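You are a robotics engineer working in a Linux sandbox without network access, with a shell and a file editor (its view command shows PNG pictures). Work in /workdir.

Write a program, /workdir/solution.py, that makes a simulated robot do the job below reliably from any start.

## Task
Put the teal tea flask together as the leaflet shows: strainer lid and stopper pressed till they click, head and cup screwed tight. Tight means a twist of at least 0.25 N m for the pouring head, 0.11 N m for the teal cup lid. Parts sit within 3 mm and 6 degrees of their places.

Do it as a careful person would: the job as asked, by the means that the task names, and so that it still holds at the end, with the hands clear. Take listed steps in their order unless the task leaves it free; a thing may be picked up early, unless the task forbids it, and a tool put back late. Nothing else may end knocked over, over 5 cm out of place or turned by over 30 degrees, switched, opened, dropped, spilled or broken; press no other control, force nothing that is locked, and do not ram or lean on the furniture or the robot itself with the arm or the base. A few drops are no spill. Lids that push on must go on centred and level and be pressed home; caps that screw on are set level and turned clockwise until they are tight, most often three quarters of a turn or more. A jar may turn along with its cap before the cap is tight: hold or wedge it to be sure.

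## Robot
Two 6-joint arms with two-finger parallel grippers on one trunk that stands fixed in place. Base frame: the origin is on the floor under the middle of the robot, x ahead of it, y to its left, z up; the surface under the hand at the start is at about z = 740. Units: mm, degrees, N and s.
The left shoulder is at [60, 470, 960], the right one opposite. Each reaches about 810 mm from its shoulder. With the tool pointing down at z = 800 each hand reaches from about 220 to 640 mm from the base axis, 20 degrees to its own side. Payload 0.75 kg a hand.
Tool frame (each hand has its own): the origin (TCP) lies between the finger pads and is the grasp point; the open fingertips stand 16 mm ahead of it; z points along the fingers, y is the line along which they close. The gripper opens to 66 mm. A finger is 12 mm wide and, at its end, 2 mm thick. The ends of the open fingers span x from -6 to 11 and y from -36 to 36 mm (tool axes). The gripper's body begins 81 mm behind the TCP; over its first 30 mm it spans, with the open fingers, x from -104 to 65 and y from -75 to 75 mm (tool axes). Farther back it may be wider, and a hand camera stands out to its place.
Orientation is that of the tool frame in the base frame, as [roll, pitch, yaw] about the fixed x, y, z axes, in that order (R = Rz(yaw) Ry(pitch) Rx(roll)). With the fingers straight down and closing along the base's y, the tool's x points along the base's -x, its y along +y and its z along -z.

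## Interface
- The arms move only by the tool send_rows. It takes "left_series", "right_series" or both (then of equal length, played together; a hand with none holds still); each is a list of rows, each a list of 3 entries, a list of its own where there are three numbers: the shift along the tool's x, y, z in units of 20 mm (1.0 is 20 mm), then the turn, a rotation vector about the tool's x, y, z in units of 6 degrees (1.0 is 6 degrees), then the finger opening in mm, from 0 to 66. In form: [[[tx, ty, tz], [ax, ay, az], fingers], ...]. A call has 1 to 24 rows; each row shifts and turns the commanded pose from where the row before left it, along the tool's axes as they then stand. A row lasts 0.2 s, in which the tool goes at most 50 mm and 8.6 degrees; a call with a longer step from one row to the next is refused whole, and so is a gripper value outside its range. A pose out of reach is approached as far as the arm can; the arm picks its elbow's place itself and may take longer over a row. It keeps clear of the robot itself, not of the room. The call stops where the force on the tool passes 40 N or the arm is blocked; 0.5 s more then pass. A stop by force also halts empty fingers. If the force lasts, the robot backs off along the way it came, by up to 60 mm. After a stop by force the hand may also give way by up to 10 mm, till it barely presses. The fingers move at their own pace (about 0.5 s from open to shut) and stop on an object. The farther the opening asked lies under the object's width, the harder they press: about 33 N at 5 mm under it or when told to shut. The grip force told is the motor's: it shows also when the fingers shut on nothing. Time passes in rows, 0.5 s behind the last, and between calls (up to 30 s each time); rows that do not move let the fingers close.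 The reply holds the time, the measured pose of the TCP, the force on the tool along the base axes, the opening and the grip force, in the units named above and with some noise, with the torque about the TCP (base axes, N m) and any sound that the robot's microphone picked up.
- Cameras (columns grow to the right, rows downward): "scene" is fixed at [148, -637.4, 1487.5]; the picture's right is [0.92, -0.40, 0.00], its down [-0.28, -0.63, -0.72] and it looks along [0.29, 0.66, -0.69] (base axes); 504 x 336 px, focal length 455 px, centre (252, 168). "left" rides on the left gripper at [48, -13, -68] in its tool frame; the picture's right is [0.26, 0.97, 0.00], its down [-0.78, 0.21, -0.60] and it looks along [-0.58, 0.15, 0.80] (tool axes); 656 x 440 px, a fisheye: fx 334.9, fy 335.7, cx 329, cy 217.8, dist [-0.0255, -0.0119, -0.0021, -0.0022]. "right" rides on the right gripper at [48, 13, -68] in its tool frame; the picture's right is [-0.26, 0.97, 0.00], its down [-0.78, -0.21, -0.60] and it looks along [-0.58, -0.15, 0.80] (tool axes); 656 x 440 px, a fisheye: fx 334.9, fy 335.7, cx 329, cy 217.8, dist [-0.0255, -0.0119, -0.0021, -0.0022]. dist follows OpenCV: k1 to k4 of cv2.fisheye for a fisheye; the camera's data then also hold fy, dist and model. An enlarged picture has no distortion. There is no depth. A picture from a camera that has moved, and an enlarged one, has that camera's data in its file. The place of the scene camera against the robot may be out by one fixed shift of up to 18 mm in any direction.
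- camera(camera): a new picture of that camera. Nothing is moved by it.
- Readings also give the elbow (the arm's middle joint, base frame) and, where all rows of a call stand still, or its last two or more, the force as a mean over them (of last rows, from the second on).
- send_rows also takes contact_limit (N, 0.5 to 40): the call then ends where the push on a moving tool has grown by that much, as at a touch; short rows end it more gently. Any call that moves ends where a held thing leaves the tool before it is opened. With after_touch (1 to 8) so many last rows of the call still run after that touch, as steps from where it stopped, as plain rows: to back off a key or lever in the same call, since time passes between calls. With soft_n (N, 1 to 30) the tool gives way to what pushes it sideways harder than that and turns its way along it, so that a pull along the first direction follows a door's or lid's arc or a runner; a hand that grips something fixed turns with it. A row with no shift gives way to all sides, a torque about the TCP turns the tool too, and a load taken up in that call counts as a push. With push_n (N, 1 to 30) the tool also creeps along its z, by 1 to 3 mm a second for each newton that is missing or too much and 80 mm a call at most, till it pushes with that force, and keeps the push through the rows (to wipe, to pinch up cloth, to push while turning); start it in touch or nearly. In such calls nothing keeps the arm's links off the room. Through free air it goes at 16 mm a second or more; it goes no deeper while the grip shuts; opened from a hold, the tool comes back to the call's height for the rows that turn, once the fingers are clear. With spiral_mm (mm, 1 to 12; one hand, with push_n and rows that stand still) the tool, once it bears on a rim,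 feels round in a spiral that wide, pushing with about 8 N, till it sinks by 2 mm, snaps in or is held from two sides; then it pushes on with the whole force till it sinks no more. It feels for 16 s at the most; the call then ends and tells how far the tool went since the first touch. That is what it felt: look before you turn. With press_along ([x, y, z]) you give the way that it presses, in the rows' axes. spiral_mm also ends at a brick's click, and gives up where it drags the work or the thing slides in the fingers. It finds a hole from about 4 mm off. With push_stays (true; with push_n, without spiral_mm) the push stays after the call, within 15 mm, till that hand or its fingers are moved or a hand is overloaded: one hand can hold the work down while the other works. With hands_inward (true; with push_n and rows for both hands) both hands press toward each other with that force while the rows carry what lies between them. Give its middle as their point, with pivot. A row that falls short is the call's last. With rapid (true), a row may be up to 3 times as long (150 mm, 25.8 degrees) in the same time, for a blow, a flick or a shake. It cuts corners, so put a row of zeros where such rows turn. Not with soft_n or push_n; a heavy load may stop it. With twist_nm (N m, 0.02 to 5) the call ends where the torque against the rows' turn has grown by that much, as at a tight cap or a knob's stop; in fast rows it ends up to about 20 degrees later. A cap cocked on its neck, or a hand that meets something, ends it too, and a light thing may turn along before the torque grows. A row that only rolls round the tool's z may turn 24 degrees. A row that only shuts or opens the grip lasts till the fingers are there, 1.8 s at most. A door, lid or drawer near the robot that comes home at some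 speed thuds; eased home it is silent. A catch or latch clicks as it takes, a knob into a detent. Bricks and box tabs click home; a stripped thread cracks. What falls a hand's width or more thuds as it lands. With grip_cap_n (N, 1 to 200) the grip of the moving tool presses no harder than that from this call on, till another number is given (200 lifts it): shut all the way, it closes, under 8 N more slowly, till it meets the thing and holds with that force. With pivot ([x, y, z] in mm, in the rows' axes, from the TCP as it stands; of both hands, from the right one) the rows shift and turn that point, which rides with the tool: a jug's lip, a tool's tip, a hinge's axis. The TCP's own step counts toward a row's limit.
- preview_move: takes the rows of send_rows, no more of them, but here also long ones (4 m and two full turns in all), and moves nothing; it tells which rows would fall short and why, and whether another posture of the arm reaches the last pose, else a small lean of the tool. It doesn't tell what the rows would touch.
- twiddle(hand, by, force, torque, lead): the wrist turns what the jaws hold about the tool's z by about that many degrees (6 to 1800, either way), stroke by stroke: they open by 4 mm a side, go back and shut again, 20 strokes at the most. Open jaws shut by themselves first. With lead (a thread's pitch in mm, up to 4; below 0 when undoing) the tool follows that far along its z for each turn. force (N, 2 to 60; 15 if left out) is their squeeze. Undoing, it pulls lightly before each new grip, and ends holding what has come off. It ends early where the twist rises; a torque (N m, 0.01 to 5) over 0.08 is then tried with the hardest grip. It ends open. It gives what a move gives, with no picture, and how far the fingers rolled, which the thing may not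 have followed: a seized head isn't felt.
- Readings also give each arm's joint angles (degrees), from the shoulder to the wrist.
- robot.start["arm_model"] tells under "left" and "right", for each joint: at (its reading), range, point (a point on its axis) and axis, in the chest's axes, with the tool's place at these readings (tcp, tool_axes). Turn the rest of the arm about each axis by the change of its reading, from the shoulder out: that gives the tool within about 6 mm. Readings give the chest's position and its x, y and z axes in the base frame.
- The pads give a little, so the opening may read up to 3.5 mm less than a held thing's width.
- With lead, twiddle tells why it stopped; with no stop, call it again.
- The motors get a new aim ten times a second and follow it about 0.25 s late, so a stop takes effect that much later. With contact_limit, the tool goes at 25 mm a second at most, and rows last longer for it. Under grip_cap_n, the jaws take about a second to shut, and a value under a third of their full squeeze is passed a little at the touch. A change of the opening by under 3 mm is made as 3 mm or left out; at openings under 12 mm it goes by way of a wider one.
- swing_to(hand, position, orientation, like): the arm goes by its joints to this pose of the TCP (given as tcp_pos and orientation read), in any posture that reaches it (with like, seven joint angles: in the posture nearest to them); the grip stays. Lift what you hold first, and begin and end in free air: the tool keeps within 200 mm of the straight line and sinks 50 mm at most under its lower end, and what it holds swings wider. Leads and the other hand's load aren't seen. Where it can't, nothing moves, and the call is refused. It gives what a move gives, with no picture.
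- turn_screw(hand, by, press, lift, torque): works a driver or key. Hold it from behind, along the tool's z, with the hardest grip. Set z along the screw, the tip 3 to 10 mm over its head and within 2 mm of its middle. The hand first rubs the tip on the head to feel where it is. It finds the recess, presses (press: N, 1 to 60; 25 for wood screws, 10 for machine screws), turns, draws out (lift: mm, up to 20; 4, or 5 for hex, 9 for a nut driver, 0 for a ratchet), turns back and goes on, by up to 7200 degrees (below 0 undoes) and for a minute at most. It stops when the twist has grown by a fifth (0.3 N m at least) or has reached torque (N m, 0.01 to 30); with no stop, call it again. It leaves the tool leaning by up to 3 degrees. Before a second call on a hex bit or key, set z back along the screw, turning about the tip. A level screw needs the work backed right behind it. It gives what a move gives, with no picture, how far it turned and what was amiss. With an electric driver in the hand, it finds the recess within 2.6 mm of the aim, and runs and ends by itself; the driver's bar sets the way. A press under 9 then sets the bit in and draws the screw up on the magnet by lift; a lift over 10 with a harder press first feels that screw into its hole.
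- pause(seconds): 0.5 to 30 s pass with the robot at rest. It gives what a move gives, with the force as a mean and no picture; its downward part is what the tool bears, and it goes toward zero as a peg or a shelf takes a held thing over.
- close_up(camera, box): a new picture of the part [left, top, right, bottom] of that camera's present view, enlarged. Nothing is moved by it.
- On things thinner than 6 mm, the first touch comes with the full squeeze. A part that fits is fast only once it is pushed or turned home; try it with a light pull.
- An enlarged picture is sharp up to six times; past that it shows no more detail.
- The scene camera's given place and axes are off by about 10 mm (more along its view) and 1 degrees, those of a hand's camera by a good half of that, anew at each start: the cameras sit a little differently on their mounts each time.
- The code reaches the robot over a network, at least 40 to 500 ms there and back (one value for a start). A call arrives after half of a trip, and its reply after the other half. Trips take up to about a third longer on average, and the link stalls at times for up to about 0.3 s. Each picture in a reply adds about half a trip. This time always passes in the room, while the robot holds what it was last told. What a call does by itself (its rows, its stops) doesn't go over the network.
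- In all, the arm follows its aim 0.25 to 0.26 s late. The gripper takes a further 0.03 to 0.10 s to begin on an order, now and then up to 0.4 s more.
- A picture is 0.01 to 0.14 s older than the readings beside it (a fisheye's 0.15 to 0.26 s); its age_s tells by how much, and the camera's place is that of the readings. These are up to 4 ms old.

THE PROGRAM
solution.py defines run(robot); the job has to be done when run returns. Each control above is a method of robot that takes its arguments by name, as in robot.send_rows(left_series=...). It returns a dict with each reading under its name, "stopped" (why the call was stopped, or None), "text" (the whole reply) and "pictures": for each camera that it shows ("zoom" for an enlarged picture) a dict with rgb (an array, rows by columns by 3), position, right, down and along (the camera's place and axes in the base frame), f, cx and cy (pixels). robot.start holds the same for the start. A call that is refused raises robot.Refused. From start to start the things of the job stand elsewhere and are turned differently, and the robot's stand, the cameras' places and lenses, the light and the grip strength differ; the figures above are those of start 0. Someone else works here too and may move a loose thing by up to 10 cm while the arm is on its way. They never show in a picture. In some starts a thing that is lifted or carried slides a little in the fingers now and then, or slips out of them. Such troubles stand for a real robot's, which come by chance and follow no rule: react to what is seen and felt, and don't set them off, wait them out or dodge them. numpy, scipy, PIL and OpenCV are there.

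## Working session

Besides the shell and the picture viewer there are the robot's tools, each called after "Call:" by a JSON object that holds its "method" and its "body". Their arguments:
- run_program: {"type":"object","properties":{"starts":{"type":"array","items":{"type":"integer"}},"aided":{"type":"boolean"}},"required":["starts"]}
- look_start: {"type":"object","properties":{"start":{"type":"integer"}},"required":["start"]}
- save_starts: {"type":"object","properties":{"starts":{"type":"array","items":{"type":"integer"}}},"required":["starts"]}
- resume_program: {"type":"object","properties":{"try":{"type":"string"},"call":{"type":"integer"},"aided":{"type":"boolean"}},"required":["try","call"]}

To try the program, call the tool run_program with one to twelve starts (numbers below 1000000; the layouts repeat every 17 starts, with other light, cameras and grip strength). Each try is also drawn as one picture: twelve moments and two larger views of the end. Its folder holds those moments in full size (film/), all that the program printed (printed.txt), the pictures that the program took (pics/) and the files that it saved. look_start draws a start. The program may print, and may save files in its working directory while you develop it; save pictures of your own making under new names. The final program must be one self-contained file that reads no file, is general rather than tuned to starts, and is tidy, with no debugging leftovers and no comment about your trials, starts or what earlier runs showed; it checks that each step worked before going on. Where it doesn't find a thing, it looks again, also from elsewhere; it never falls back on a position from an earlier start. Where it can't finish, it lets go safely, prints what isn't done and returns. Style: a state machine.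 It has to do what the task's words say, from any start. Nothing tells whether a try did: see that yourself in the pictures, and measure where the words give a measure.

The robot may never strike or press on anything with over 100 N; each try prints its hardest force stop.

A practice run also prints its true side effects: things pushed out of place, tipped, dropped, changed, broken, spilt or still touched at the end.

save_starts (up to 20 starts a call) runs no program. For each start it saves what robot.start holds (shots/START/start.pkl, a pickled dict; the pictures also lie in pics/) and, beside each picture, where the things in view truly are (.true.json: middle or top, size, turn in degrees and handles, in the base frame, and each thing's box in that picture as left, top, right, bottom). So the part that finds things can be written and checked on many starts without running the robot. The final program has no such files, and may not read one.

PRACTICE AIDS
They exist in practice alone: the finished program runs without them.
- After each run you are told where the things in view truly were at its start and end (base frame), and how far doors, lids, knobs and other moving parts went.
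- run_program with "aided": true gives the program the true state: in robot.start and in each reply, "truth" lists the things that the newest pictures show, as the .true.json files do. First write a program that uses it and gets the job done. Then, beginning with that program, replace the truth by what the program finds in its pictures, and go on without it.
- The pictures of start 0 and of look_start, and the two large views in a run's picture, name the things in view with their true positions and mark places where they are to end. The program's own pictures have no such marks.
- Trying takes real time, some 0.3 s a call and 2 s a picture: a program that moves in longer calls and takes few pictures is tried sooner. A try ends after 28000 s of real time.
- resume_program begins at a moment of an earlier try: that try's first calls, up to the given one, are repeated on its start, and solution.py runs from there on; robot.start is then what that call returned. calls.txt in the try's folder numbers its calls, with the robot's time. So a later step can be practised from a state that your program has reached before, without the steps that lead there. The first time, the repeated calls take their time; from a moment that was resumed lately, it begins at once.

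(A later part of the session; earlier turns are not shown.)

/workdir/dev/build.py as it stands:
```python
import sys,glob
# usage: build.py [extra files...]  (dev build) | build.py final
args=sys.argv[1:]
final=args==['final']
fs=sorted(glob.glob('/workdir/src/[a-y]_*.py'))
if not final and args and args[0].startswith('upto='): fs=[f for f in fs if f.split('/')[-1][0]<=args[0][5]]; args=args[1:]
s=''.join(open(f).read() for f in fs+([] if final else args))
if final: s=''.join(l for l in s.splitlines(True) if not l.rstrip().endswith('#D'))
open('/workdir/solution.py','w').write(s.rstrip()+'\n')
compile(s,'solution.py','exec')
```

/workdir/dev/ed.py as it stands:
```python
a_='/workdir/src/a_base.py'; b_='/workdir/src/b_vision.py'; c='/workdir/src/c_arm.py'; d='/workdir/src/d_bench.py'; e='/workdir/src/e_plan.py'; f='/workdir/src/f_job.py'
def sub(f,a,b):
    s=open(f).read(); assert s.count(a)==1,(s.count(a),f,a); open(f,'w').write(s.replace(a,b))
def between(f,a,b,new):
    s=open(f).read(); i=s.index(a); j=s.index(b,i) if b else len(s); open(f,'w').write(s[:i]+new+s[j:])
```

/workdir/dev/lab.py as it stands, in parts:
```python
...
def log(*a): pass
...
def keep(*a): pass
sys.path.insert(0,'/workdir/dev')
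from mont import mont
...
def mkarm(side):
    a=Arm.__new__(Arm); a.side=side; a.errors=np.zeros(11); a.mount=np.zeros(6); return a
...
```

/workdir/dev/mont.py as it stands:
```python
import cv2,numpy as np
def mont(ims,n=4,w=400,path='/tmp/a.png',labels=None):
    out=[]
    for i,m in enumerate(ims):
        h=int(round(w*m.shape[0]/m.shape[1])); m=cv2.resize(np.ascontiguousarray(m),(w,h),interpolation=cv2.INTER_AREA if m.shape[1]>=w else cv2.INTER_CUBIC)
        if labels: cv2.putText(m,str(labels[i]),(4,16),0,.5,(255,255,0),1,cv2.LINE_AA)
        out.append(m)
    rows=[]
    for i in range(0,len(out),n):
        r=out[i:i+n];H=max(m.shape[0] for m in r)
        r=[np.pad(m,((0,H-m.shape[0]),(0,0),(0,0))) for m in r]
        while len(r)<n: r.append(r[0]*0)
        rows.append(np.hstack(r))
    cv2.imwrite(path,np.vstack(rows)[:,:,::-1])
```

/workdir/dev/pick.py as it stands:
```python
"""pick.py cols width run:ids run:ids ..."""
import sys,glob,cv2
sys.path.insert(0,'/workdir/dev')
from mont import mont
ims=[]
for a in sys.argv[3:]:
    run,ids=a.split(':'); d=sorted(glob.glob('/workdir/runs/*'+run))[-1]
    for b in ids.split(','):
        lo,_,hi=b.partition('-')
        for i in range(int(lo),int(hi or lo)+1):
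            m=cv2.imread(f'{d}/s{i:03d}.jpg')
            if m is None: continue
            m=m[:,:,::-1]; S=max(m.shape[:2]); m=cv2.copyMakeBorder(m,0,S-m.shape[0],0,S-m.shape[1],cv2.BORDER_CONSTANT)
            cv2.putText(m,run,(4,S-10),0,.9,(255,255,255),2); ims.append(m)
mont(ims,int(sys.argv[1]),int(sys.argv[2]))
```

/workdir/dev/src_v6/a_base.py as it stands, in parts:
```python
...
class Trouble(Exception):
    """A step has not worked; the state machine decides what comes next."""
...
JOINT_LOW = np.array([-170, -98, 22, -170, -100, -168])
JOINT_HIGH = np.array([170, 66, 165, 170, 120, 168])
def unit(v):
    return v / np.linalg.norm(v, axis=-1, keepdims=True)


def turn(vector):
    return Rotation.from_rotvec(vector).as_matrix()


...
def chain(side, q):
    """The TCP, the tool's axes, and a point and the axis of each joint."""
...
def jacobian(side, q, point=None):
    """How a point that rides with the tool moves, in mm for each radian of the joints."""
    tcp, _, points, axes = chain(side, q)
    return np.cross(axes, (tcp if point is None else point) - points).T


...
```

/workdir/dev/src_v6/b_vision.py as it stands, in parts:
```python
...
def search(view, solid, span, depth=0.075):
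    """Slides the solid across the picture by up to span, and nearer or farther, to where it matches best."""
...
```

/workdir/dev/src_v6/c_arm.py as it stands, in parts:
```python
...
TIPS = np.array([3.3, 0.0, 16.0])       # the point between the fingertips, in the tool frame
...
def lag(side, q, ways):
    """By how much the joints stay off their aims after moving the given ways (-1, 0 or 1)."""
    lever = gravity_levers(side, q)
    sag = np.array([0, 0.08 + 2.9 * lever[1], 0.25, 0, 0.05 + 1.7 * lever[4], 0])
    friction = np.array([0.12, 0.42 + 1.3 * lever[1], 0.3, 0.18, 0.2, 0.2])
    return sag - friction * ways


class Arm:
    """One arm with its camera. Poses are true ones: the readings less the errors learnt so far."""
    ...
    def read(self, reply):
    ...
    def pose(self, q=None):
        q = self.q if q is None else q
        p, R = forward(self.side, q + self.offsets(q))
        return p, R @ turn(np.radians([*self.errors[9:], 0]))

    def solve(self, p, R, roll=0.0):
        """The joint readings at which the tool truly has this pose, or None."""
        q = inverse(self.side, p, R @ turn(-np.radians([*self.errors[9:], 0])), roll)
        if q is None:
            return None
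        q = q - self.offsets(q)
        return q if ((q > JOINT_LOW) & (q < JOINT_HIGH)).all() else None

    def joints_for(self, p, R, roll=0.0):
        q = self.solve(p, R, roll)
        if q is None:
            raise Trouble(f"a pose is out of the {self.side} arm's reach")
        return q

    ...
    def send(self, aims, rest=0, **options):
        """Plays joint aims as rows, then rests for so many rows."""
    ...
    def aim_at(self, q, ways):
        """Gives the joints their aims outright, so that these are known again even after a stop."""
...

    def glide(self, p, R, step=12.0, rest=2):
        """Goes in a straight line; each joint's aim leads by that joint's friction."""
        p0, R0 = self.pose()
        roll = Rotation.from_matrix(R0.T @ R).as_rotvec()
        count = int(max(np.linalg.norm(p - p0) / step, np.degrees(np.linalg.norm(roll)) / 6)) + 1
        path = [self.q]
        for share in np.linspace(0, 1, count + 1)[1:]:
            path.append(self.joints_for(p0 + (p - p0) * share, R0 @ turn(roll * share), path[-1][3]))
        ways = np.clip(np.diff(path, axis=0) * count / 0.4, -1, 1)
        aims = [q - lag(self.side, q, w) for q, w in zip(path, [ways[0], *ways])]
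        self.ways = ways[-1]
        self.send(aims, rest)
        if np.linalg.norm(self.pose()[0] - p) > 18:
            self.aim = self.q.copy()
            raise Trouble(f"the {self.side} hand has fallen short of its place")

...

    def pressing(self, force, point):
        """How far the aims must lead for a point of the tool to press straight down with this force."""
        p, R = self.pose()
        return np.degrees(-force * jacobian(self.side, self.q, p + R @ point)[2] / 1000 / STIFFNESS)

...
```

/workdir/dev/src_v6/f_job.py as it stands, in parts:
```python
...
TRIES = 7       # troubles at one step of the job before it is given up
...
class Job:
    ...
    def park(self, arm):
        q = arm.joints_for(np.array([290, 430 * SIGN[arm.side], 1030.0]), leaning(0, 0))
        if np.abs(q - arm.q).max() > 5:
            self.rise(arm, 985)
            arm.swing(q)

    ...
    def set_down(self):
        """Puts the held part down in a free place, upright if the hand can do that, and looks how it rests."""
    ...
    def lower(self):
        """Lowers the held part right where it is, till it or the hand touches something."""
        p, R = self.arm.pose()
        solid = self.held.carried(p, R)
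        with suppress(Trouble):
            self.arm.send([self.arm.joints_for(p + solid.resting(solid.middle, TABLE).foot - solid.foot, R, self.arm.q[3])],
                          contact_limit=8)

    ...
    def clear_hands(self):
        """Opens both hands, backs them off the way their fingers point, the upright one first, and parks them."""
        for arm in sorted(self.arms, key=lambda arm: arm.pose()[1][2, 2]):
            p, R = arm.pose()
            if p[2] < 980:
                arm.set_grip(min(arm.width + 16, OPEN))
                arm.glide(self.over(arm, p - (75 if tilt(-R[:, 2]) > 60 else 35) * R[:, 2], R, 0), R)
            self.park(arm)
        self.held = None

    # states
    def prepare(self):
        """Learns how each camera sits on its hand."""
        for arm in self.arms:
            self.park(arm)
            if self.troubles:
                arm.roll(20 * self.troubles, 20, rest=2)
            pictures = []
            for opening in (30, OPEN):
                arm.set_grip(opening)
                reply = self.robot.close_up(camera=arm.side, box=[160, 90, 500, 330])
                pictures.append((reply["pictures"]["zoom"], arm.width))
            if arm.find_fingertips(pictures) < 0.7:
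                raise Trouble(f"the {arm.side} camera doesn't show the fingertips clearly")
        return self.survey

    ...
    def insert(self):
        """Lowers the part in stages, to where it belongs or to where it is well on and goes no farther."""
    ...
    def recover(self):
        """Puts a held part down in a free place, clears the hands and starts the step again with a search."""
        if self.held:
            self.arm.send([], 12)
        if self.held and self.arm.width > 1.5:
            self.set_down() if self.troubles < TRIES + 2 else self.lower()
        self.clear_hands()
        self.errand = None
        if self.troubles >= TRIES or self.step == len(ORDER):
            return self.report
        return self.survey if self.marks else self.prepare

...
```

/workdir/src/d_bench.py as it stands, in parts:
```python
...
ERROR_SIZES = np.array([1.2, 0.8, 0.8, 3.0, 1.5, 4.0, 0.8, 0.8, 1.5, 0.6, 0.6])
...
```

```bash
cd /workdir
python3 - <<'EOF'
import sys; sys.path.insert(0,'/workdir/dev')
from ed import *
between(c,"    def glide(self","    def pressing(self",'''    def miss(self, q, p, R, point):
        """How far a point of the tool and the tool's axes are at q from this pose, and how the joints change that."""
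        now_p, now_R = self.pose(q)
        lean = Rotation.from_matrix(R @ now_R.T).as_rotvec(degrees=True)
        rates = np.vstack([np.radians(jacobian(self.side, q, now_p + now_R @ point)), chain(self.side, q)[3].T])
        return np.r_[p + R @ point - now_p - now_R @ point, lean], rates

    def follow(self, q, p, R):
        """The joints for a pose near that of q; with a straight wrist the tool leans rather than the forearm whirls."""
        if abs(q[4]) > 15:
            return self.joints_for(p, R, q[3])
        for _ in range(3):
            miss, rates = self.miss(q, p, R, TIPS)
            q = q + np.linalg.solve(rates.T @ rates + 0.02 * np.eye(6), rates.T @ miss)
        return q.clip(JOINT_LOW, JOINT_HIGH)

    def glide(self, p, R, step=12.0, rest=2):
        """Goes in a straight line; each joint's aim leads by that joint's friction."""
        p0, R0 = self.pose()
        roll = Rotation.from_matrix(R0.T @ R).as_rotvec()
        count = int(max(np.linalg.norm(p - p0) / step, np.degrees(np.linalg.norm(roll)) / 6)) + 1
        path = [self.q]
        for share in np.linspace(0, 1, count + 1)[1:]:
            path.append(self.follow(path[-1], p0 + (p - p0) * share, R0 @ turn(roll * share)))
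        ways = np.clip(np.diff(path, axis=0) * count / 0.4, -1, 1)
        aims = [q - lag(self.side, q, w) for q, w in zip(path, [ways[0], *ways])]
        self.ways = ways[-1]
        self.send(aims, rest)
        if np.linalg.norm(self.pose()[0] - p) > 18:
            self.aim = self.q - lag(self.side, self.q, 0)
            raise Trouble(f"the {self.side} hand has fallen short of its place")

    def settle(self, p, R, point, across, along):
        """Nudges the lighter joints till a point that rides with the tool is where this pose has it."""
        weights = 1 / np.array([across / 2, across / 2, along, 0.4, 0.4, 2]) ** 2
        stiffness = 1 / np.array([0.2, 1e-3, 0.5, 0.3, 0.5, 1e-3]) ** 2
        for attempt in range(14):
            miss, rates = self.miss(self.q, p, R, point)
            log("      settle", miss)  #D
            if max(np.hypot(*miss[:2]) / across, abs(miss[2]) / along) < 1 + 0.12 * attempt:
                return
            if np.linalg.norm(miss[:3]) > max(14 - 2 * attempt, 6):
                break
            step = np.linalg.solve(rates.T * weights @ rates + np.diag(stiffness), rates.T * weights @ miss)
            ways = np.where(np.abs(step) > 0.03, np.sign(step), self.ways)
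            turnabout = lag(self.side, self.q, ways) - lag(self.side, self.q, self.ways)
            self.ways = ways
            self.send([self.aim + 0.8 * step - 0.5 * turnabout], 5)
        raise Trouble(f"the {self.side} hand doesn't get to its place")

''')
sub(f,'''        if self.held:
            self.arm.send([], 12)
        if self.held and self.arm.width > 1.5:
            self.set_down() if self.troubles < TRIES + 2 else self.lower()
''','''        for arm in self.arms:
            arm.send([], 12)
            with suppress(Refused):
                arm.aim_at(arm.q, np.zeros(6))
        if self.held and self.arm.width > 1.5:
            self.set_down() if self.troubles < TRIES + 2 else self.lower()
''')
sub(f,'''the upright one first, and parks them."""
''','''the upright one first, and parks them."""
        self.held = None
''')
sub(f,'''            self.park(arm)
        self.held = None
''','''            self.park(arm)
''')
EOF
cat > dev/sw2.py <<'EOF'
import sys; sys.path.insert(0,'/workdir/dev')
from lab import *
rng=np.random.default_rng(0); a=mkarm('right'); worst=[]
for k in range(300):
    a.errors=rng.normal(0,1,11)*ERROR_SIZES*.6
    q=np.array([20,5,120,rng.uniform(-90,90),rng.uniform(-15,15),rng.uniform(-60,60)]); p0,R=a.pose(q); d=unit(rng.normal(size=3))*100
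    path=[q]
    try:
        for s in np.linspace(0,1,10)[1:]: path.append(a.follow(path[-1],p0+d*s,R))
    except Trouble: worst.append([99]*4); continue
    m=np.array([a.miss(x,p0+d*s,R,TIPS)[0] for x,s in zip(path,np.linspace(0,1,10))])
    worst.append([np.abs(np.diff(path,axis=0))[:,3].max(),np.linalg.norm(m[:,:3],axis=1).max(),np.linalg.norm(m[:,3:],axis=1).max(),np.abs(path)[:,3].max()])
print(np.percentile(worst,[50,90,99,100],axis=0))
EOF
python3 dev/sw2.py
```

```text
[[  6.96   0.13   0.85  61.68]
 [ 16.59   0.62   3.64 115.63]
 [ 31.22   2.48   7.02 168.55]
 [ 99.    99.    99.   170.  ]]
```

```bash
cd /workdir; python3 dev/build.py dev/devlog.py; cat dev/sum.py
```

```text
import sys,glob,re
import numpy as np
for d in sorted(glob.glob('/workdir/runs/'+sys.argv[1]+'_*'),key=lambda s:int(s.split('start')[-1])):
    L=open(d+'/log.txt').read().splitlines(); out=[]; step='flask'; state=''; last=''
    for i,l in enumerate(L):
        m=re.search(r"== \['(.*)'\]",l)
        if m: step=m.group(1).split()[-1]
        m=re.search(r'-- call (\d+) (\w+)',l)
        if m: call,state=m.groups()
        m=re.search(r'\[pic (\d+)\]',l)
        if m: last=m.group(1)
        if 'TROUBLE' in l: out.append(f'T[{step}/{state}@{call} pic{last}] '+l.split('TROUBLE')[1][:34])
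        m=re.search(r'held ([\d.]+) .* moved \[(.*)\]',l)
        if m:
            v=np.array(m.group(2).split(),float)
            if np.linalg.norm(v)>2.6 or float(m.group(1))<.75: out.append(f'slid[{step}/{state} pic{last}] {v.round(1)} {m.group(1)}')
        m=re.search(r'hook bend ([\d.]+)',l)
        if m: out.append('bend '+m.group(1))
        if 'HEARD' in l and 'snap' not in l: out.append(f'[{step}/{state}]'+l[8:])
        if 'STOP' in l and 'torque grew' not in l: out.append(f'[{step}/{state}]'+l[8:90])
    print(d.split('/')[-1],L[-1].split()[0]+'s',' | '.join(out[:14]))
```

Call:
{"method": "run_program", "body": {"starts": [63,64,65,66,67,68,69,70,71,72,73,74]}}

```text
start 63: the program ran to its end; ended at 1099 s after 529 calls; force stops 0; side effects: none; picture: runs/046_start63/film.png
truly, at the start (base frame, mm): teal flask body middle [353.0, 187.0, 802.0], turned 28.0 degrees; grip sleeve middle [617.0, 411.0, 765.0], turned 173.0 degrees; orange seal middle [506.0, 253.0, 754.0], turned -55.0 degrees; carry ring middle [449.0, 335.0, 755.0], turned 125.0 degrees; leaf basket middle [452.0, 173.0, 770.0], turned 179.0 degrees; strainer lid middle [345.0, 408.0, 750.0], turned -65.0 degrees; pouring head middle [474.0, 70.0, 764.0], turned 152.0 degrees; red stopper middle [551.0, 79.0, 749.0], turned -177.0 degrees; teal cup lid middle [503.0, -55.0, 765.0], turned 151.0 degrees; ring rest middle [474.0, 299.0, 746.0], turned -55.0 degrees; leaflet middle [757.0, 107.0, 873.0], turned -100.0 degrees
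truly, at the end (base frame, mm): teal flask body middle [332.0, -3.0, 802.0], turned 5.0 degrees; grip sleeve middle [332.0, -3.0, 775.0], turned 117.0 degrees; orange seal middle [332.0, -4.0, 842.0], turned -49.0 degrees; carry ring middle [334.0, 11.0, 847.0], turned 83.0 degrees; leaf basket middle [332.0, -4.0, 844.0], turned 156.0 degrees; strainer lid middle [332.0, -4.0, 879.0], turned -119.0 degrees; pouring head middle [332.0, -3.0, 874.0], turned 136.0 degrees; teal cup lid middle [332.0, -3.0, 892.0], turned -22.0 degrees; ring rest middle [474.0, 298.0, 746.0], turned -55.0 degrees
The flask is put together.

start 64: the program ran to its end; ended at 989 s after 593 calls; force stops 0; side effects: none; picture: runs/046_start64/film.png
truly, at the start (base frame, mm): teal flask body middle [494.0, -5.0, 802.0], turned -46.0 degrees; grip sleeve middle [495.0, 222.0, 765.0], turned 126.0 degrees; orange seal middle [378.0, 139.0, 754.0], turned -76.0 degrees; carry ring middle [354.0, 236.0, 755.0], turned 104.0 degrees; leaf basket middle [523.0, -261.0, 770.0], turned -136.0 degrees; strainer lid middle [441.0, -178.0, 750.0], turned 115.0 degrees; pouring head middle [267.0, 18.0, 764.0], turned -13.0 degrees; red stopper middle [552.0, -118.0, 749.0], turned 0.0 degrees; teal cup lid middle [258.0, -245.0, 765.0], turned -11.0 degrees; ring rest middle [365.0, 192.0, 746.0], turned -76.0 degrees
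truly, at the end (base frame, mm): teal flask body middle [281.0, 17.0, 802.0], turned -31.0 degrees; grip sleeve middle [281.0, 17.0, 775.0], turned 82.0 degrees; orange seal middle [282.0, 17.0, 842.0], turned -105.0 degrees; carry ring middle [284.0, 31.0, 847.0], turned 82.0 degrees; strainer lid middle [281.0, 17.0, 879.0], turned 143.0 degrees; pouring head middle [281.0, 17.0, 874.0], turned -28.0 degrees; teal cup lid middle [281.0, 17.0, 892.0], turned 64.0 degrees; ring rest middle [365.0, 192.0, 746.0], turned -76.0 degrees
Trouble: the fingers didn't close on the flask's body
The flask is put together.

start 65: the program ran to its end; ended at 992 s after 562 calls; force stops 0; side effects: none; picture: runs/046_start65/film.png
truly, at the start (base frame, mm): teal flask body middle [415.0, -114.0, 802.0], turned -82.0 degrees; grip sleeve middle [280.0, 136.0, 765.0], turned 11.0 degrees; orange seal middle [478.0, -19.0, 754.0], turned -123.0 degrees; carry ring middle [532.0, 65.0, 755.0], turned 57.0 degrees; leaf basket middle [601.0, 224.0, 770.0], turned -25.0 degrees; strainer lid middle [626.0, 143.0, 750.0], turned -44.0 degrees; pouring head middle [508.0, -262.0, 764.0], turned 66.0 degrees; red stopper middle [603.0, -242.0, 749.0], turned -119.0 degrees; teal cup lid middle [584.0, -162.0, 765.0], turned 148.0 degrees; ring rest middle [508.0, 28.0, 746.0], turned -123.0 degrees
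truly, at the end (base frame, mm): teal flask body middle [327.0, -81.0, 802.0], turned -64.0 degrees; grip sleeve middle [327.0, -81.0, 775.0], turned -29.0 degrees; orange seal middle [328.0, -81.0, 842.0], turned -98.0 degrees; carry ring middle [333.0, -67.0, 847.0], turned 68.0 degrees; leaf basket middle [328.0, -81.0, 844.0], turned -74.0 degrees; strainer lid middle [328.0, -81.0, 879.0], turned -84.0 degrees; pouring head middle [327.0, -81.0, 874.0], turned 122.0 degrees; teal cup lid middle [327.0, -81.0, 892.0], turned 13.0 degrees
Trouble: a pose is out of the left arm's reach
The flask is put together.

start 66: the program ran to its end; ended at 839 s after 507 calls; force stops 0; side effects: none; picture: runs/046_start66/film.png
truly, at the start (base frame, mm): teal flask body middle [586.0, 243.0, 802.0], turned -124.0 degrees; grip sleeve middle [528.0, 370.0, 765.0], turned -32.0 degrees; orange seal middle [426.0, 259.0, 754.0], turned -83.0 degrees; carry ring middle [414.0, 358.0, 755.0], turned 97.0 degrees; leaf basket middle [423.0, 49.0, 770.0], turned -106.0 degrees; strainer lid middle [510.0, -110.0, 750.0], turned 51.0 degrees; pouring head middle [562.0, 48.0, 764.0], turned -49.0 degrees; red stopper middle [395.0, -28.0, 749.0], turned 38.0 degrees; teal cup lid middle [384.0, -192.0, 765.0], turned 48.0 degrees; ring rest middle [420.0, 314.0, 746.0], turned -83.0 degrees; leaflet middle [755.0, -48.0, 873.0], turned -101.0 degrees
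truly, at the end (base frame, mm): teal flask body middle [279.0, 105.0, 802.0], turned -164.0 degrees; grip sleeve middle [279.0, 105.0, 775.0], turned -10.0 degrees; orange seal middle [279.0, 106.0, 842.0], turned -120.0 degrees; carry ring middle [278.0, 120.0, 847.0], turned 95.0 degrees; leaf basket middle [279.0, 105.0, 844.0], turned -116.0 degrees; strainer lid middle [279.0, 105.0, 879.0], turned 78.0 degrees; pouring head middle [279.0, 105.0, 874.0], turned -73.0 degrees; teal cup lid middle [279.0, 105.0, 892.0], turned -105.0 degrees; ring rest middle [420.0, 314.0, 746.0], turned -83.0 degrees
The flask is put together.

start 67: the program ran to its end; ended at 865 s after 502 calls; force stops 0; side effects: none; picture: runs/046_start67/film.png
truly, at the start (base frame, mm): teal flask body middle [519.0, -43.0, 802.0], turned 46.0 degrees; grip sleeve middle [561.0, 106.0, 765.0], turned 14.0 degrees; orange seal middle [387.0, 126.0, 754.0], turned -98.0 degrees; carry ring middle [401.0, 225.0, 755.0], turned 82.0 degrees; leaf basket middle [333.0, -93.0, 770.0], turned -116.0 degrees; strainer lid middle [531.0, 198.0, 750.0], turned 35.0 degrees; pouring head middle [382.0, -180.0, 764.0], turned -92.0 degrees; red stopper middle [406.0, -88.0, 749.0], turned 75.0 degrees; teal cup lid middle [586.0, -194.0, 765.0], turned 7.0 degrees; ring rest middle [395.0, 181.0, 746.0], turned -98.0 degrees
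truly, at the end (base frame, mm): teal flask body middle [280.0, 26.0, 802.0], turned 70.0 degrees; grip sleeve middle [280.0, 26.0, 775.0], turned -43.0 degrees; orange seal middle [281.0, 26.0, 842.0], turned -178.0 degrees; carry ring middle [280.0, 40.0, 847.0], turned 93.0 degrees; leaf basket middle [280.0, 26.0, 844.0], turned -129.0 degrees; strainer lid middle [280.0, 26.0, 879.0], turned 61.0 degrees; pouring head middle [280.0, 26.0, 874.0], turned -73.0 degrees; red stopper middle [280.0, 26.0, 902.0], turned 83.0 degrees; teal cup lid middle [280.0, 26.0, 892.0], turned -123.0 degrees; ring rest middle [395.0, 181.0, 746.0], turned -98.0 degrees
The flask is put together.

start 68: the program ran to its end; ended at 814 s after 508 calls; force stops 0; side effects: none; picture: runs/046_start68/film.png
truly, at the start (base frame, mm): teal flask body middle [337.0, 57.0, 802.0], turned -6.0 degrees; grip sleeve middle [463.0, 205.0, 765.0], turned 173.0 degrees; orange seal middle [350.0, 140.0, 754.0], turned -88.0 degrees; carry ring middle [347.0, 240.0, 755.0], turned 92.0 degrees; leaf basket middle [549.0, -13.0, 770.0], turned 101.0 degrees; strainer lid middle [515.0, 114.0, 750.0], turned -171.0 degrees; pouring head middle [443.0, -157.0, 764.0], turned 158.0 degrees; red stopper middle [493.0, -246.0, 749.0], turned -60.0 degrees; teal cup lid middle [417.0, -57.0, 765.0], turned 156.0 degrees; ring rest middle [348.0, 195.0, 746.0], turned -88.0 degrees
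truly, at the end (base frame, mm): teal flask body middle [285.0, 25.0, 802.0], turned -7.0 degrees; grip sleeve middle [285.0, 25.0, 775.0], turned 150.0 degrees; carry ring middle [284.0, 40.0, 847.0], turned 98.0 degrees; leaf basket middle [285.0, 24.0, 844.0], turned 128.0 degrees; strainer lid middle [285.0, 24.0, 879.0], turned -154.0 degrees; pouring head middle [285.0, 25.0, 874.0], turned -179.0 degrees; red stopper middle [285.0, 25.0, 902.0], turned -18.0 degrees; teal cup lid middle [285.0, 25.0, 892.0], turned -20.0 degrees; ring rest middle [348.0, 195.0, 746.0], turned -88.0 degrees
The flask is put together.

start 69: the program ran to its end; ended at 1173 s after 571 calls; force stops 0; side effects: none; picture: runs/046_start69/film.png
truly, at the start (base frame, mm): teal flask body middle [510.0, 53.0, 802.0], turned -151.0 degrees; grip sleeve middle [674.0, 278.0, 765.0], turned -86.0 degrees; orange seal middle [397.0, 184.0, 754.0], turned -80.0 degrees; carry ring middle [379.0, 282.0, 755.0], turned 100.0 degrees; leaf basket middle [312.0, 57.0, 770.0], turned -158.0 degrees; strainer lid middle [512.0, 210.0, 750.0], turned 61.0 degrees; pouring head middle [373.0, -350.0, 764.0], turned 13.0 degrees; red stopper middle [595.0, 52.0, 749.0], turned -175.0 degrees; teal cup lid middle [440.0, -73.0, 765.0], turned -167.0 degrees; ring rest middle [387.0, 238.0, 746.0], turned -80.0 degrees; leaflet middle [762.0, -64.0, 873.0], turned -100.0 degrees
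truly, at the end (base frame, mm): teal flask body middle [282.0, -38.0, 802.0], turned 176.0 degrees; grip sleeve middle [282.0, -38.0, 775.0], turned -148.0 degrees; orange seal middle [283.0, -37.0, 842.0], turned -110.0 degrees; carry ring middle [283.0, -23.0, 847.0], turned 87.0 degrees; leaf basket middle [282.0, -38.0, 844.0], turned -179.0 degrees; strainer lid middle [282.0, -38.0, 879.0], turned 69.0 degrees; pouring head middle [282.0, -38.0, 874.0], turned -45.0 degrees; red stopper middle [282.0, -38.0, 902.0], turned 155.0 degrees; teal cup lid middle [282.0, -38.0, 892.0], turned -129.0 degrees; ring rest middle [387.0, 238.0, 746.0], turned -80.0 degrees
Trouble: the fingers didn't close on the leaf basket
The flask is put together.

start 70: the program ran to its end; ended at 862 s after 501 calls; force stops 0; side effects: none; picture: runs/046_start70/film.png
truly, at the start (base frame, mm): teal flask body middle [510.0, 61.0, 802.0], turned -147.0 degrees; grip sleeve middle [322.0, 182.0, 765.0], turned 143.0 degrees; orange seal middle [438.0, 259.0, 754.0], turned -117.0 degrees; carry ring middle [483.0, 348.0, 755.0], turned 63.0 degrees; leaf basket middle [322.0, 11.0, 770.0], turned 3.0 degrees; strainer lid middle [540.0, 177.0, 750.0], turned -4.0 degrees; pouring head middle [458.0, -31.0, 764.0], turned 18.0 degrees; red stopper middle [365.0, -222.0, 749.0], turned 147.0 degrees; teal cup lid middle [531.0, -253.0, 765.0], turned -44.0 degrees; ring rest middle [463.0, 308.0, 746.0], turned -117.0 degrees
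truly, at the end (base frame, mm): teal flask body middle [285.0, 78.0, 802.0], turned -168.0 degrees; grip sleeve middle [285.0, 79.0, 775.0], turned 19.0 degrees; carry ring middle [293.0, 67.0, 847.0], turned -53.0 degrees; strainer lid middle [285.0, 79.0, 879.0], turned 23.0 degrees; pouring head middle [285.0, 78.0, 874.0], turned 1.0 degrees; teal cup lid middle [285.0, 78.0, 892.0], turned 179.0 degrees; ring rest middle [463.0, 308.0, 746.0], turned -117.0 degrees
The flask is put together.

start 71: the program ran to its end; ended at 864 s after 514 calls; force stops 0; side effects: none; picture: runs/046_start71/film.png
truly, at the start (base frame, mm): teal flask body middle [503.0, -98.0, 802.0], turned 137.0 degrees; grip sleeve middle [306.0, 143.0, 765.0], turned 79.0 degrees; orange seal middle [505.0, 257.0, 754.0], turned -72.0 degrees; carry ring middle [474.0, 352.0, 755.0], turned 108.0 degrees; leaf basket middle [378.0, -97.0, 770.0], turned 15.0 degrees; strainer lid middle [424.0, 143.0, 750.0], turned 48.0 degrees; pouring head middle [470.0, 34.0, 764.0], turned 165.0 degrees; red stopper middle [382.0, -12.0, 749.0], turned 107.0 degrees; teal cup lid middle [405.0, -174.0, 765.0], turned -23.0 degrees; ring rest middle [488.0, 310.0, 746.0], turned -72.0 degrees; leaflet middle [737.0, 8.0, 873.0], turned -86.0 degrees
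truly, at the end (base frame, mm): teal flask body middle [279.0, 17.0, 802.0], turned 160.0 degrees; grip sleeve middle [279.0, 16.0, 775.0], turned 30.0 degrees; orange seal middle [279.0, 17.0, 842.0], turned -103.0 degrees; carry ring middle [280.0, 31.0, 847.0], turned 88.0 degrees; pouring head middle [279.0, 17.0, 874.0], turned 143.0 degrees; teal cup lid middle [279.0, 17.0, 892.0], turned -179.0 degrees; ring rest middle [488.0, 310.0, 746.0], turned -72.0 degrees
The flask is put together.

start 72: the program ran to its end; ended at 1060 s after 555 calls; force stops 0; side effects: none; picture: runs/046_start72/film.png
truly, at the start (base frame, mm): teal flask body middle [322.0, 65.0, 802.0], turned -32.0 degrees; grip sleeve middle [441.0, 128.0, 765.0], turned 5.0 degrees; orange seal middle [478.0, 230.0, 754.0], turned -89.0 degrees; carry ring middle [477.0, 329.0, 755.0], turned 91.0 degrees; leaf basket middle [563.0, 31.0, 770.0], turned -64.0 degrees; strainer lid middle [358.0, 439.0, 750.0], turned -22.0 degrees; pouring head middle [378.0, -49.0, 764.0], turned -18.0 degrees; red stopper middle [558.0, -73.0, 749.0], turned 132.0 degrees; teal cup lid middle [459.0, -284.0, 765.0], turned -71.0 degrees; ring rest middle [478.0, 285.0, 746.0], turned -89.0 degrees
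truly, at the end (base frame, mm): teal flask body middle [306.0, 85.0, 802.0], turned -37.0 degrees; grip sleeve middle [306.0, 85.0, 775.0], turned -11.0 degrees; orange seal middle [306.0, 85.0, 842.0], turned -126.0 degrees; carry ring middle [305.0, 98.0, 847.0], turned 97.0 degrees; pouring head middle [306.0, 85.0, 874.0], turned -24.0 degrees; red stopper middle [306.0, 85.0, 902.0], turned 160.0 degrees; teal cup lid middle [306.0, 85.0, 892.0], turned 151.0 degrees; ring rest middle [478.0, 285.0, 746.0], turned -89.0 degrees
Trouble: a part isn't where it was last seen
The flask is put together.

start 73: the program ran to its end; ended at 938 s after 507 calls; force stops 0; side effects: none; picture: runs/046_start73/film.png
truly, at the start (base frame, mm): teal flask body middle [528.0, -294.0, 802.0], turned 85.0 degrees; grip sleeve middle [431.0, -78.0, 765.0], turned 158.0 degrees; orange seal middle [339.0, 118.0, 754.0], turned -81.0 degrees; carry ring middle [323.0, 217.0, 755.0], turned 99.0 degrees; leaf basket middle [566.0, -179.0, 770.0], turned -111.0 degrees; strainer lid middle [591.0, 164.0, 750.0], turned -112.0 degrees; pouring head middle [443.0, 76.0, 764.0], turned 31.0 degrees; red stopper middle [446.0, -270.0, 749.0], turned -58.0 degrees; teal cup lid middle [313.0, -236.0, 765.0], turned 22.0 degrees; ring rest middle [330.0, 173.0, 746.0], turned -81.0 degrees
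truly, at the end (base frame, mm): teal flask body middle [272.0, 24.0, 802.0], turned 151.0 degrees; grip sleeve middle [272.0, 24.0, 775.0], turned -176.0 degrees; orange seal middle [272.0, 24.0, 842.0], turned 173.0 degrees; carry ring middle [271.0, 38.0, 847.0], turned 93.0 degrees; leaf basket middle [272.0, 24.0, 844.0], turned -55.0 degrees; pouring head middle [272.0, 24.0, 874.0], turned 4.0 degrees; red stopper middle [272.0, 24.0, 902.0], turned -25.0 degrees; teal cup lid middle [272.0, 24.0, 892.0], turned -135.0 degrees; ring rest middle [330.0, 173.0, 746.0], turned -81.0 degrees
The flask is put together.

start 74: the program ran to its end; ended at 976 s after 549 calls; force stops 0; side effects: none; picture: runs/046_start74/film.png
truly, at the start (base frame, mm): teal flask body middle [456.0, 87.0, 802.0], turned 6.0 degrees; grip sleeve middle [455.0, -52.0, 765.0], turned 169.0 degrees; orange seal middle [521.0, 309.0, 754.0], turned -92.0 degrees; carry ring middle [524.0, 408.0, 755.0], turned 88.0 degrees; leaf basket middle [327.0, -11.0, 770.0], turned -3.0 degrees; strainer lid middle [588.0, 111.0, 750.0], turned -174.0 degrees; pouring head middle [383.0, 191.0, 764.0], turned 151.0 degrees; red stopper middle [543.0, -41.0, 749.0], turned 9.0 degrees; teal cup lid middle [563.0, -159.0, 765.0], turned -152.0 degrees; ring rest middle [523.0, 364.0, 746.0], turned -92.0 degrees
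truly, at the end (base frame, mm): teal flask body middle [287.0, 83.0, 802.0], turned -25.0 degrees; grip sleeve middle [287.0, 83.0, 775.0], turned 178.0 degrees; carry ring middle [286.0, 97.0, 847.0], turned 94.0 degrees; strainer lid middle [287.0, 82.0, 879.0], turned 115.0 degrees; pouring head middle [287.0, 83.0, 874.0], turned 46.0 degrees; red stopper middle [287.0, 83.0, 902.0], turned 64.0 degrees; teal cup lid middle [287.0, 83.0, 892.0], turned 83.0 degrees; ring rest middle [523.0, 364.0, 746.0], turned -92.0 degrees
The flask is put together.
```

```bash
cd /workdir; cp -r src dev/src_v7; python3 dev/sum.py 046 | cut -c1-420; cat > dev/tw.py <<'EOF'
import sys,glob,re
for d in sorted(glob.glob('/workdir/runs/'+sys.argv[1]+'_*'),key=lambda s:int(s.split('start')[-1])):
    L=open(d+'/log.txt').read().splitlines(); out=[]; tw=[]; fr=None; pr=None
    for l in L:
        m=re.search(r'friction (\S+)',l)
        if m: fr=float(m.group(1))
        m=re.search(r'tighten (\S+) twist (\S+) goal (\S+) holder (\S+)',l)
        if m: tw.append([float(x) for x in m.groups()])
        m=re.search(r'press (\d+) .*True',l)
        if m: out.append('click@'+m.group(1))
        if '==' in l and tw:
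            out.append('fr %.2f tw %s holder %.2f'%(fr,[t[1] for t in tw[-3:]],tw[-1][3])); tw=[]
    print(d.split('/')[-1],sum('HEARD' in l and 'snap' in l for l in L),'snaps;',' | '.join(out), '| rows',sum('by rows' in l for l in L))
EOF
python3 dev/tw.py 046; grep -h -A1 "by rows" runs/046_start6[3-6]/log.txt | cut -c1-170 | head -30
```

```text
046_start63 2239s slid[basket/align pic35] [ 0.3 -1.4  2.4] 0.89 | slid[lid/align pic71] [-1.5 -3.   0.1] 0.93
046_start64 2106s slid[sleeve/align pic13] [1.  0.7 2.5] 0.93 | slid[basket/align pic40] [0.5 1.  2.5] 0.89 | slid[lid/align pic48] [1.  1.5 2.5] 0.81 | T[head/hold@338 pic62]  the fingers didn't close on the f
046_start65 2167s T[ring/take@141 pic24]  a pose is out of the left arm's r
046_start66 1932s slid[flask/put_down pic3] [ 2.8 -0.7  2.2] 0.92 | slid[basket/align pic35] [0.3 1.4 2.3] 0.89
046_start67 1985s slid[basket/align pic35] [0.9 1.3 2.5] 0.90
046_start68 1817s slid[lid/align pic43] [ 0.2  0.9 -2.6] 0.83
046_start69 2306s T[basket/take@200 pic34]  the fingers didn't close on the l
046_start70 1938s 
046_start71 1945s 
046_start72 2094s slid[sleeve/align pic8] [ 0.7 -0.8 -3.2] 0.92 | slid[lid/align pic43] [ 0.7 -0.5 -6.4] 0.82 | slid[head/align pic52] [-1.7 -1.8 -0.9] 0.87 | T[lid/take@427 pic69]  a part isn't where it was last se
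046_start73 1967s slid[basket/align pic35] [-1.  -3.5 -0.1] 0.92
046_start74 2102s 
046_start63 2 snaps; click@27 | fr 0.03 tw [0.45, 0.49, 0.43] holder -0.40 | click@33 | fr 0.01 tw [0.3, 0.29, 0.38] holder -0.30 | rows 0
046_start64 2 snaps; click@15 | fr -0.01 tw [0.44, 0.47, 0.53] holder -0.38 | click@8 | fr -0.02 tw [0.27, 0.37, 0.42] holder -0.32 | rows 0
046_start65 2 snaps; click@21 | fr 0.05 tw [0.5, 0.53, 0.5] holder -0.42 | click@15 | fr 0.01 tw [0.22, 0.36, 0.39] holder -0.33 | rows 0
046_start66 2 snaps; click@15 | fr 0.05 tw [0.31, 0.55, 0.58] holder -0.53 | click@8 | fr -0.04 tw [0.29, 0.36, 0.41] holder -0.33 | rows 0
046_start67 2 snaps; click@15 | fr 0.01 tw [0.47, 0.5, 0.52] holder -0.47 | click@21 | fr 0.01 tw [0.26, 0.37, 0.42] holder -0.32 | rows 0
046_start68 2 snaps; click@8 | fr -0.03 tw [0.43, 0.48, 0.46] holder -0.36 | click@8 | fr 0.01 tw [0.31, 0.36, 0.42] holder -0.35 | rows 0
046_start69 2 snaps; click@21 | fr -0.02 tw [0.49, 0.43, 0.52] holder -0.44 | click@21 | fr 0.02 tw [0.35, 0.34, 0.4] holder -0.33 | rows 0
046_start70 2 snaps; click@21 | fr 0.02 tw [0.44, 0.44, 0.5] holder -0.43 | click@21 | fr 0.02 tw [0.31, 0.3, 0.41] holder -0.31 | rows 0
046_start71 2 snaps; click@15 | fr -0.01 tw [0.47, 0.56, 0.58] holder -0.45 | click@27 | fr 0.00 tw [0.3, 0.31, 0.37] holder -0.27 | rows 1
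046_start72 2 snaps; click@21 | fr 0.02 tw [0.56, 0.48, 0.56] holder -0.46 | click@15 | fr -0.00 tw [0.34, 0.25, 0.45] holder -0.34 | rows 0
046_start73 2 snaps; click@21 | fr 0.02 tw [0.4, 0.46, 0.52] holder -0.39 | click@27 | fr -0.01 tw [0.2, 0.43, 0.31] holder -0.26 | rows 0
046_start74 2 snaps; click@15 | fr -0.01 tw [0.47, 0.45, 0.51] holder -0.42 | click@15 | fr 0.00 tw [0.24, 0.37, 0.36] holder -0.27 | rows 0
```

```bash
cd /workdir; for s in 64 65 69; do echo "## $s"; grep -B14 -A8 -m1 TROUBLE runs/046_start$s/log.txt | grep -v "pic " | cut -c1-200; done; grep -B3 -A3 "by rows" runs/046_start71/log.txt | cut -c1-200; grep -h "holding" runs/046*/log.txt | cut -c1-150
```

```text
## 64
1058 -- call 328 insert
1060    lowered 124.0 [0.11 0.15 1.42] [ 0.78 -1.2   1.88] 48.8
1066    lowered 113.5 [ 0.89 -1.46  2.31] [-0.39 -1.29  4.45] 48.8
1066 -- call 330 release
1070 -- call 332 inspect
1080    inspect [279.39  19.36 739.72] 0.83 [-0.05 -0.06  5.49] tilt 0.38 0.85 False
1080 -- call 338 hold
1096    holder sees right 95.85 [-0.2  10.53 -1.6 ] [-0.    0.01  1.  ] 0.57
1098       settle [ 0.54 -0.3  -2.2  -0.24 -0.09  0.09]
1100       settle [ 0.55 -0.16 -3.   -0.22  0.22 -0.01]
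1101       settle [ 0.77 -0.22 -0.96 -0.09  0.02 -0.02]
1113    holding 48.0 [-2.11 -2.81  3.72] [ 51.43  49.05 109.18 -49.92 -71.25  21.2 ] [-1.37  0.57  0.85]
1113 TROUBLE the fingers didn't close on the flask's body
1113 -- call 348 recover
1169 -- call 356 survey
1255 survey {'red stopper': (4, 551.0, -121.0), 'cup lid': (3, 257.0, -246.0), 'flask body': (2, 280.0, 18.0)}
1255 -- call 384 inspect
1262    inspect [279.47  19.07 739.12] 0.79 [-0.08 -0.1   5.91] tilt 0.38 0.85 False
1262 -- call 389 hold
## 65
 615 -- call 134 release
 619 -- call 136 inspect
 627    inspect [327.96 -77.22 739.47] 0.90 [ 0.53 -0.32 -0.57] tilt 0.42 0.93 False
 627 -- call 141 advance
 627 == ['carry ring']
 627 -- call 141 take
 627    grip carry ring left score 16 yaw -100 pitch 18  [-0.05 -0.3  -0.95] 55
 641    note carry ring score 0.93 [ 0.35 -1.17 -0.59 -0.   -0.05] [522.75  53.18 750.87] 0.53
 643    loop 56.0 0.41
 645       settle [-2.21  0.12 -1.11  0.3   0.38  0.04]
 647       settle [ 0.83  0.63 -0.31 -0.05 -0.06  0.12]
 649 TROUBLE a pose is out of the left arm's reach
 649 -- call 152 recover
 663 -- call 160 survey
 846 survey {'red stopper': (4, 605.0, -238.0), 'cup lid': (4, 587.0, -158.0), 'carry ring': (4, 524.0, 56.0), 'strainer lid': (3, 626.0, 146.0), 'pouring head': (3, 510.0, -258.0), 'leaf basket': (4,
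 846 -- call 188 arrange
 846 -- call 188 take
 846    grip carry ring right score 12 yaw 50 pitch 36  [ 0.38  0.45 -0.81] 55
 854       other 0.93 vs 0.93 [-0.  0.  1.] [-0.  0.  1.]
 854       other 0.43 vs 0.93 [-0.27  0.02  0.96] [-0.  0.  1.]
## 69
 838 -- call 192 release
 842 -- call 194 inspect
 864    inspect [281.82 -39.27 740.37] 0.85 [ 0.59 -1.11  0.08] tilt 0.15 0.74 False
 864 -- call 200 advance
 864 == ['leaf basket']
 864 -- call 200 take
 864    grip leaf basket left score 28 yaw -100 pitch 0  [ 0.  0. -1.] 41
 881    note leaf basket score 0.90 [ 0.05  0.58  0.4  -0.3  -0.64] [311.63  60.1  740.54] 0.44
 884       settle [ 0.31  0.44 -1.26  0.24  0.05  0.19]
 890       settle [-0.7   0.01 -1.33 -0.01  0.26 -0.31]
 891       settle [-0.24 -0.58 -0.68 -0.1   0.14 -0.36]
 894 TROUBLE the fingers didn't close on the leaf basket
 894 -- call 211 recover
 909 -- call 219 survey
1003 survey {'strainer lid': (4, 513.0, 211.0), 'cup lid': (3, 441.0, -72.0), 'leaf basket': (5, 316.0, 134.0), 'red stopper': (3, 596.0, 54.0), 'pouring head': (3, 374.0, -349.0), 'flask body': (3, 2
1003 -- call 247 arrange
1003 -- call 247 take
1003    grip leaf basket left score 30 yaw -50 pitch 0  [ 0.  0. -1.] 41
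1010       other 0.88 vs 0.88 [-0.   -0.01  1.  ] [-0.   -0.01  1.  ]
1011       other 0.39 vs 0.88 [-0.01  0.01 -1.  ] [-0.   -0.01  1.  ]
1889    tighten 120.3 twist 0.30 goal 0.31 holder -0.23 grip 22.9 56.2
1894    tighten 120.5 twist 0.31 goal 0.31 holder -0.22 grip 22.5 56.2
1900    tighten 121.1 twist 0.37 goal 0.31 holder -0.27 grip 22.0 56.2
1928    by rows [ 41.39  15.04 125.88 -69.73 -68.25  32.6 ] [ 11.67 -23.49 119.4   -4.25  83.37   8.45] 0.0
1935    got to [ 10.81 -24.06 119.75  -3.49  82.98   7.1 ]
1936 -- call 508 inspect
1942       [pic 78] inspect 0.89 0.90
1282    holding 51.3 [-0.39  1.22  3.31] [-48.2   46.7  116.26  32.82 -72.66  -9.7 ] [0.78 0.2  0.34]
1975    holding 51.3 [0.24 0.28 3.84] [-48.38  46.83 115.58  32.92 -72.35 -10.  ] [ 0.78 -0.43  1.16]
1113    holding 48.0 [-2.11 -2.81  3.72] [ 51.43  49.05 109.18 -49.92 -71.25  21.2 ] [-1.37  0.57  0.85]
1287    holding 48.4 [-2.1  -2.53  3.01] [ 51.31  49.03 109.27 -49.83 -70.96  21.1 ] [-0.49  0.67 -0.33]
1867    holding 50.7 [-1.12 -2.83  4.45] [ 49.53  48.1  112.36 -50.82 -73.07  20.  ] [0.48 0.44 0.41]
1286    holding 50.5 [-2.43  5.42  3.29] [-58.17  52.23  99.38  30.64 -59.87 -10.7 ] [ 0.44 -0.22  1.05]
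1898    holding 50.5 [-0.87  0.94  3.26] [-58.27  52.21  99.33  30.63 -59.67 -10.8 ] [ 0.35 -0.15  0.68]
1109    holding 50.6 [-0.47 -1.81  2.82] [ 57.88  53.47  95.83 -44.94 -61.75  19.3 ] [0.32 0.3  0.79]
1655    holding 50.6 [-3.35 -7.31  4.67] [ 57.97  53.44  95.53 -45.04 -61.57  19.7 ] [ 0.03 -0.01  1.98]
1035    holding 49.0 [-3.32 -4.71  3.71] [ 49.55  48.19 109.38 -45.12 -70.58  16.2 ] [-1.06  0.55  1.69]
1723    holding 50.9 [-3.08 -4.63  4.52] [ 46.45  48.54 108.11 -53.44 -72.57  19.3 ] [-0.19  0.93  1.3 ]
 925    holding 50.9 [-1.28 -1.16  2.68] [ 50.77  48.93 109.93 -52.45 -72.18  15.3 ] [-0.15  0.51 -0.62]
1519    holding 50.6 [-1.61 -3.14  2.94] [ 50.6   48.92 109.75 -52.43 -72.26  15.3 ] [0.24 0.96 0.76]
1361    holding 51.2 [-2.15 -3.8   3.99] [ 41.64  46.11 119.66 -57.72 -77.16  14.8 ] [0.47 0.58 0.64]
2022    holding 50.6 [-2.95 -4.44  4.89] [ 41.72  45.74 119.52 -57.94 -76.56  14.8 ] [ 0.49 -0.06  1.44]
1049    holding 50.9 [-2.97 -5.2   3.63] [ 52.8   52.45  97.19 -50.24 -63.26  16.5 ] [ 0.18 -0.09  1.48]
1670    holding 50.5 [-1.83 -3.59  3.29] [ 54.81  51.38  99.9  -42.34 -61.68  12.5 ] [0.08 0.93 1.33]
1062    holding 51.0 [-2.6   3.95  4.54] [-43.13  47.22 115.11  55.03 -74.57 -17.6 ] [-0.22 -0.45  0.46]
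1660    holding 51.2 [-1.71 -1.66  3.25] [ 50.98  48.1  111.19 -54.04 -71.88  14.6 ] [0.24 0.64 0.63]
1044    holding 51.1 [-2.7  -5.64  4.22] [ 58.27  52.12  99.38 -39.82 -61.96  12.8 ] [-0.01  0.79  1.95]
1830    holding 50.5 [-1.83 -3.99  3.86] [ 58.33  52.16  98.92 -39.93 -61.29  13.1 ] [-0.26  0.1   1.56]
1014    holding 50.4 [-3.04 -5.22  4.31] [ 48.94  47.57 111.39 -50.32 -68.73  14.5 ] [ 0.19 -0.54  1.63]
1659    holding 50.6 [-3.35 -5.2   4.6 ] [ 49.48  47.66 110.64 -49.91 -68.03  14.8 ] [-0.04  1.35  1.81]
1157    holding 51.4 [-3.85 -5.77  4.64] [ 52.57  51.71  98.42 -47.44 -65.38  25.8 ] [-0.12  0.47  1.38]
1863    holding 51.2 [-3.44 -5.08  4.54] [ 54.48  50.79 100.89 -39.62 -63.83  22.1 ] [-0.08  1.09  1.1 ]
```

```bash
cd /workdir; for d in runs/046*; do grep -E "holder sees|holding" $d/log.txt | awk '{printf "%s ", $0} /holding/{print ""}' | sed -E 's/ +/ /g; s/ [0-9]+ holder sees//; s/\] \[[^]]*\] ([0-9.]+) [0-9]+ holding ([0-9.]+) .*/] \1 w\2/' | tr '\n' '|'; echo " $d"; done; python3 dev/pick.py 3 520 046_start64:62 046_start64:65 046_start67:57 2>&1 | tail -1; grep -B1 "holder sees" runs/046_start6[47]/log.txt | grep pic
```

```text
1267 holder sees left -80.55 [ 0.51 0.52 -0.94] 0.78 w51.3|1965 holder sees left -80.66 [ 0.44 0.59 -0.96] 0.83 w51.3| runs/046_start63
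1096 holder sees right 95.85 [-0.2 10.53 -1.6 ] 0.57 w48.0|1274 holder sees right 95.83 [-0.58 9.28 -1.29] 0.6 w48.4|1859 holder sees right 95.59 [ 0.26 -2.14 -1.55] 0.72 w50.7| runs/046_start64
1276 holder sees left -78.85 [ 3.82 -3.7 -2.25] 0.72 w50.5|1882 holder sees left -78.91 [ 2.94 -3.37 -2.08] 0.68 w50.5| runs/046_start65
1100 holder sees right 93.84 [ 0.85 -0.9 -1.54] 0.73 w50.6|1644 holder sees right 93.83 [ 0.62 0.11 -1.3 ] 0.81 w50.6| runs/046_start66
1023 holder sees right 96.24 [ 0.74 10.02 -1.59] 0.61 w49.0|1713 holder sees right 101.18 [ 0.25 -2.03 -0.82] 0.74 w50.9| runs/046_start67
 right 95.71 [ 1.64 -1.57 -1.95] 0.79 w50.9|1507 holder sees right 95.56 [ 1.96 -1.43 -2.21] 0.85 w50.6| runs/046_start68
1346 holder sees right 97.7 [-1.96 -1.4 0.64] 0.75 w51.2|2015 holder sees right 97.78 [-1.92 -1.42 0.91] 0.84 w50.6| runs/046_start69
1036 holder sees right 98.07 [ 2.38 -0.31 -1.68] 0.76 w50.9|1656 holder sees right 93.01 [ 2.01 -0.49 -0.54] 0.85 w50.5| runs/046_start70
1050 holder sees left -99.07 [ 0.09 -0.58 -0.76] 0.81 w51.0|1650 holder sees right 95.8 [ 0.85 -0.07 -0.36] 0.76 w51.2| runs/046_start71
1030 holder sees right 85.92 [ 2.57 3.86 -2.33] 0.69 w51.1|1822 holder sees right 85.75 [0.98 3.98 0.26] 0.74 w50.5| runs/046_start72
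1000 holder sees right 95.92 [ 1.2 -0.58 -0.27] 0.79 w50.4|1646 holder sees right 96.01 [0.57 0.3 0.31] 0.82 w50.6| runs/046_start73
1145 holder sees right 98.2 [-0.44 -1.62 0.34] 0.68 w51.4|1855 holder sees right 92.99 [-0.42 -0.69 0.58] 0.81 w51.2| runs/046_start74
runs/046_start64/log.txt-1096       [pic 62] 0.57
runs/046_start64/log.txt-1274       [pic 64] 0.60
runs/046_start64/log.txt-1859       [pic 83] 0.72
runs/046_start67/log.txt-1023       [pic 57] 0.61
runs/046_start67/log.txt-1713       [pic 76] 0.74
```

```bash
cd /workdir; python3 dev/pick.py 3 520 046_start64:62 046_start67:57 046_start68:$(grep -B1 "holder sees" runs/046_start68/log.txt | grep -m1 -oP "pic \K\d+")
```

```text
(no output)
```

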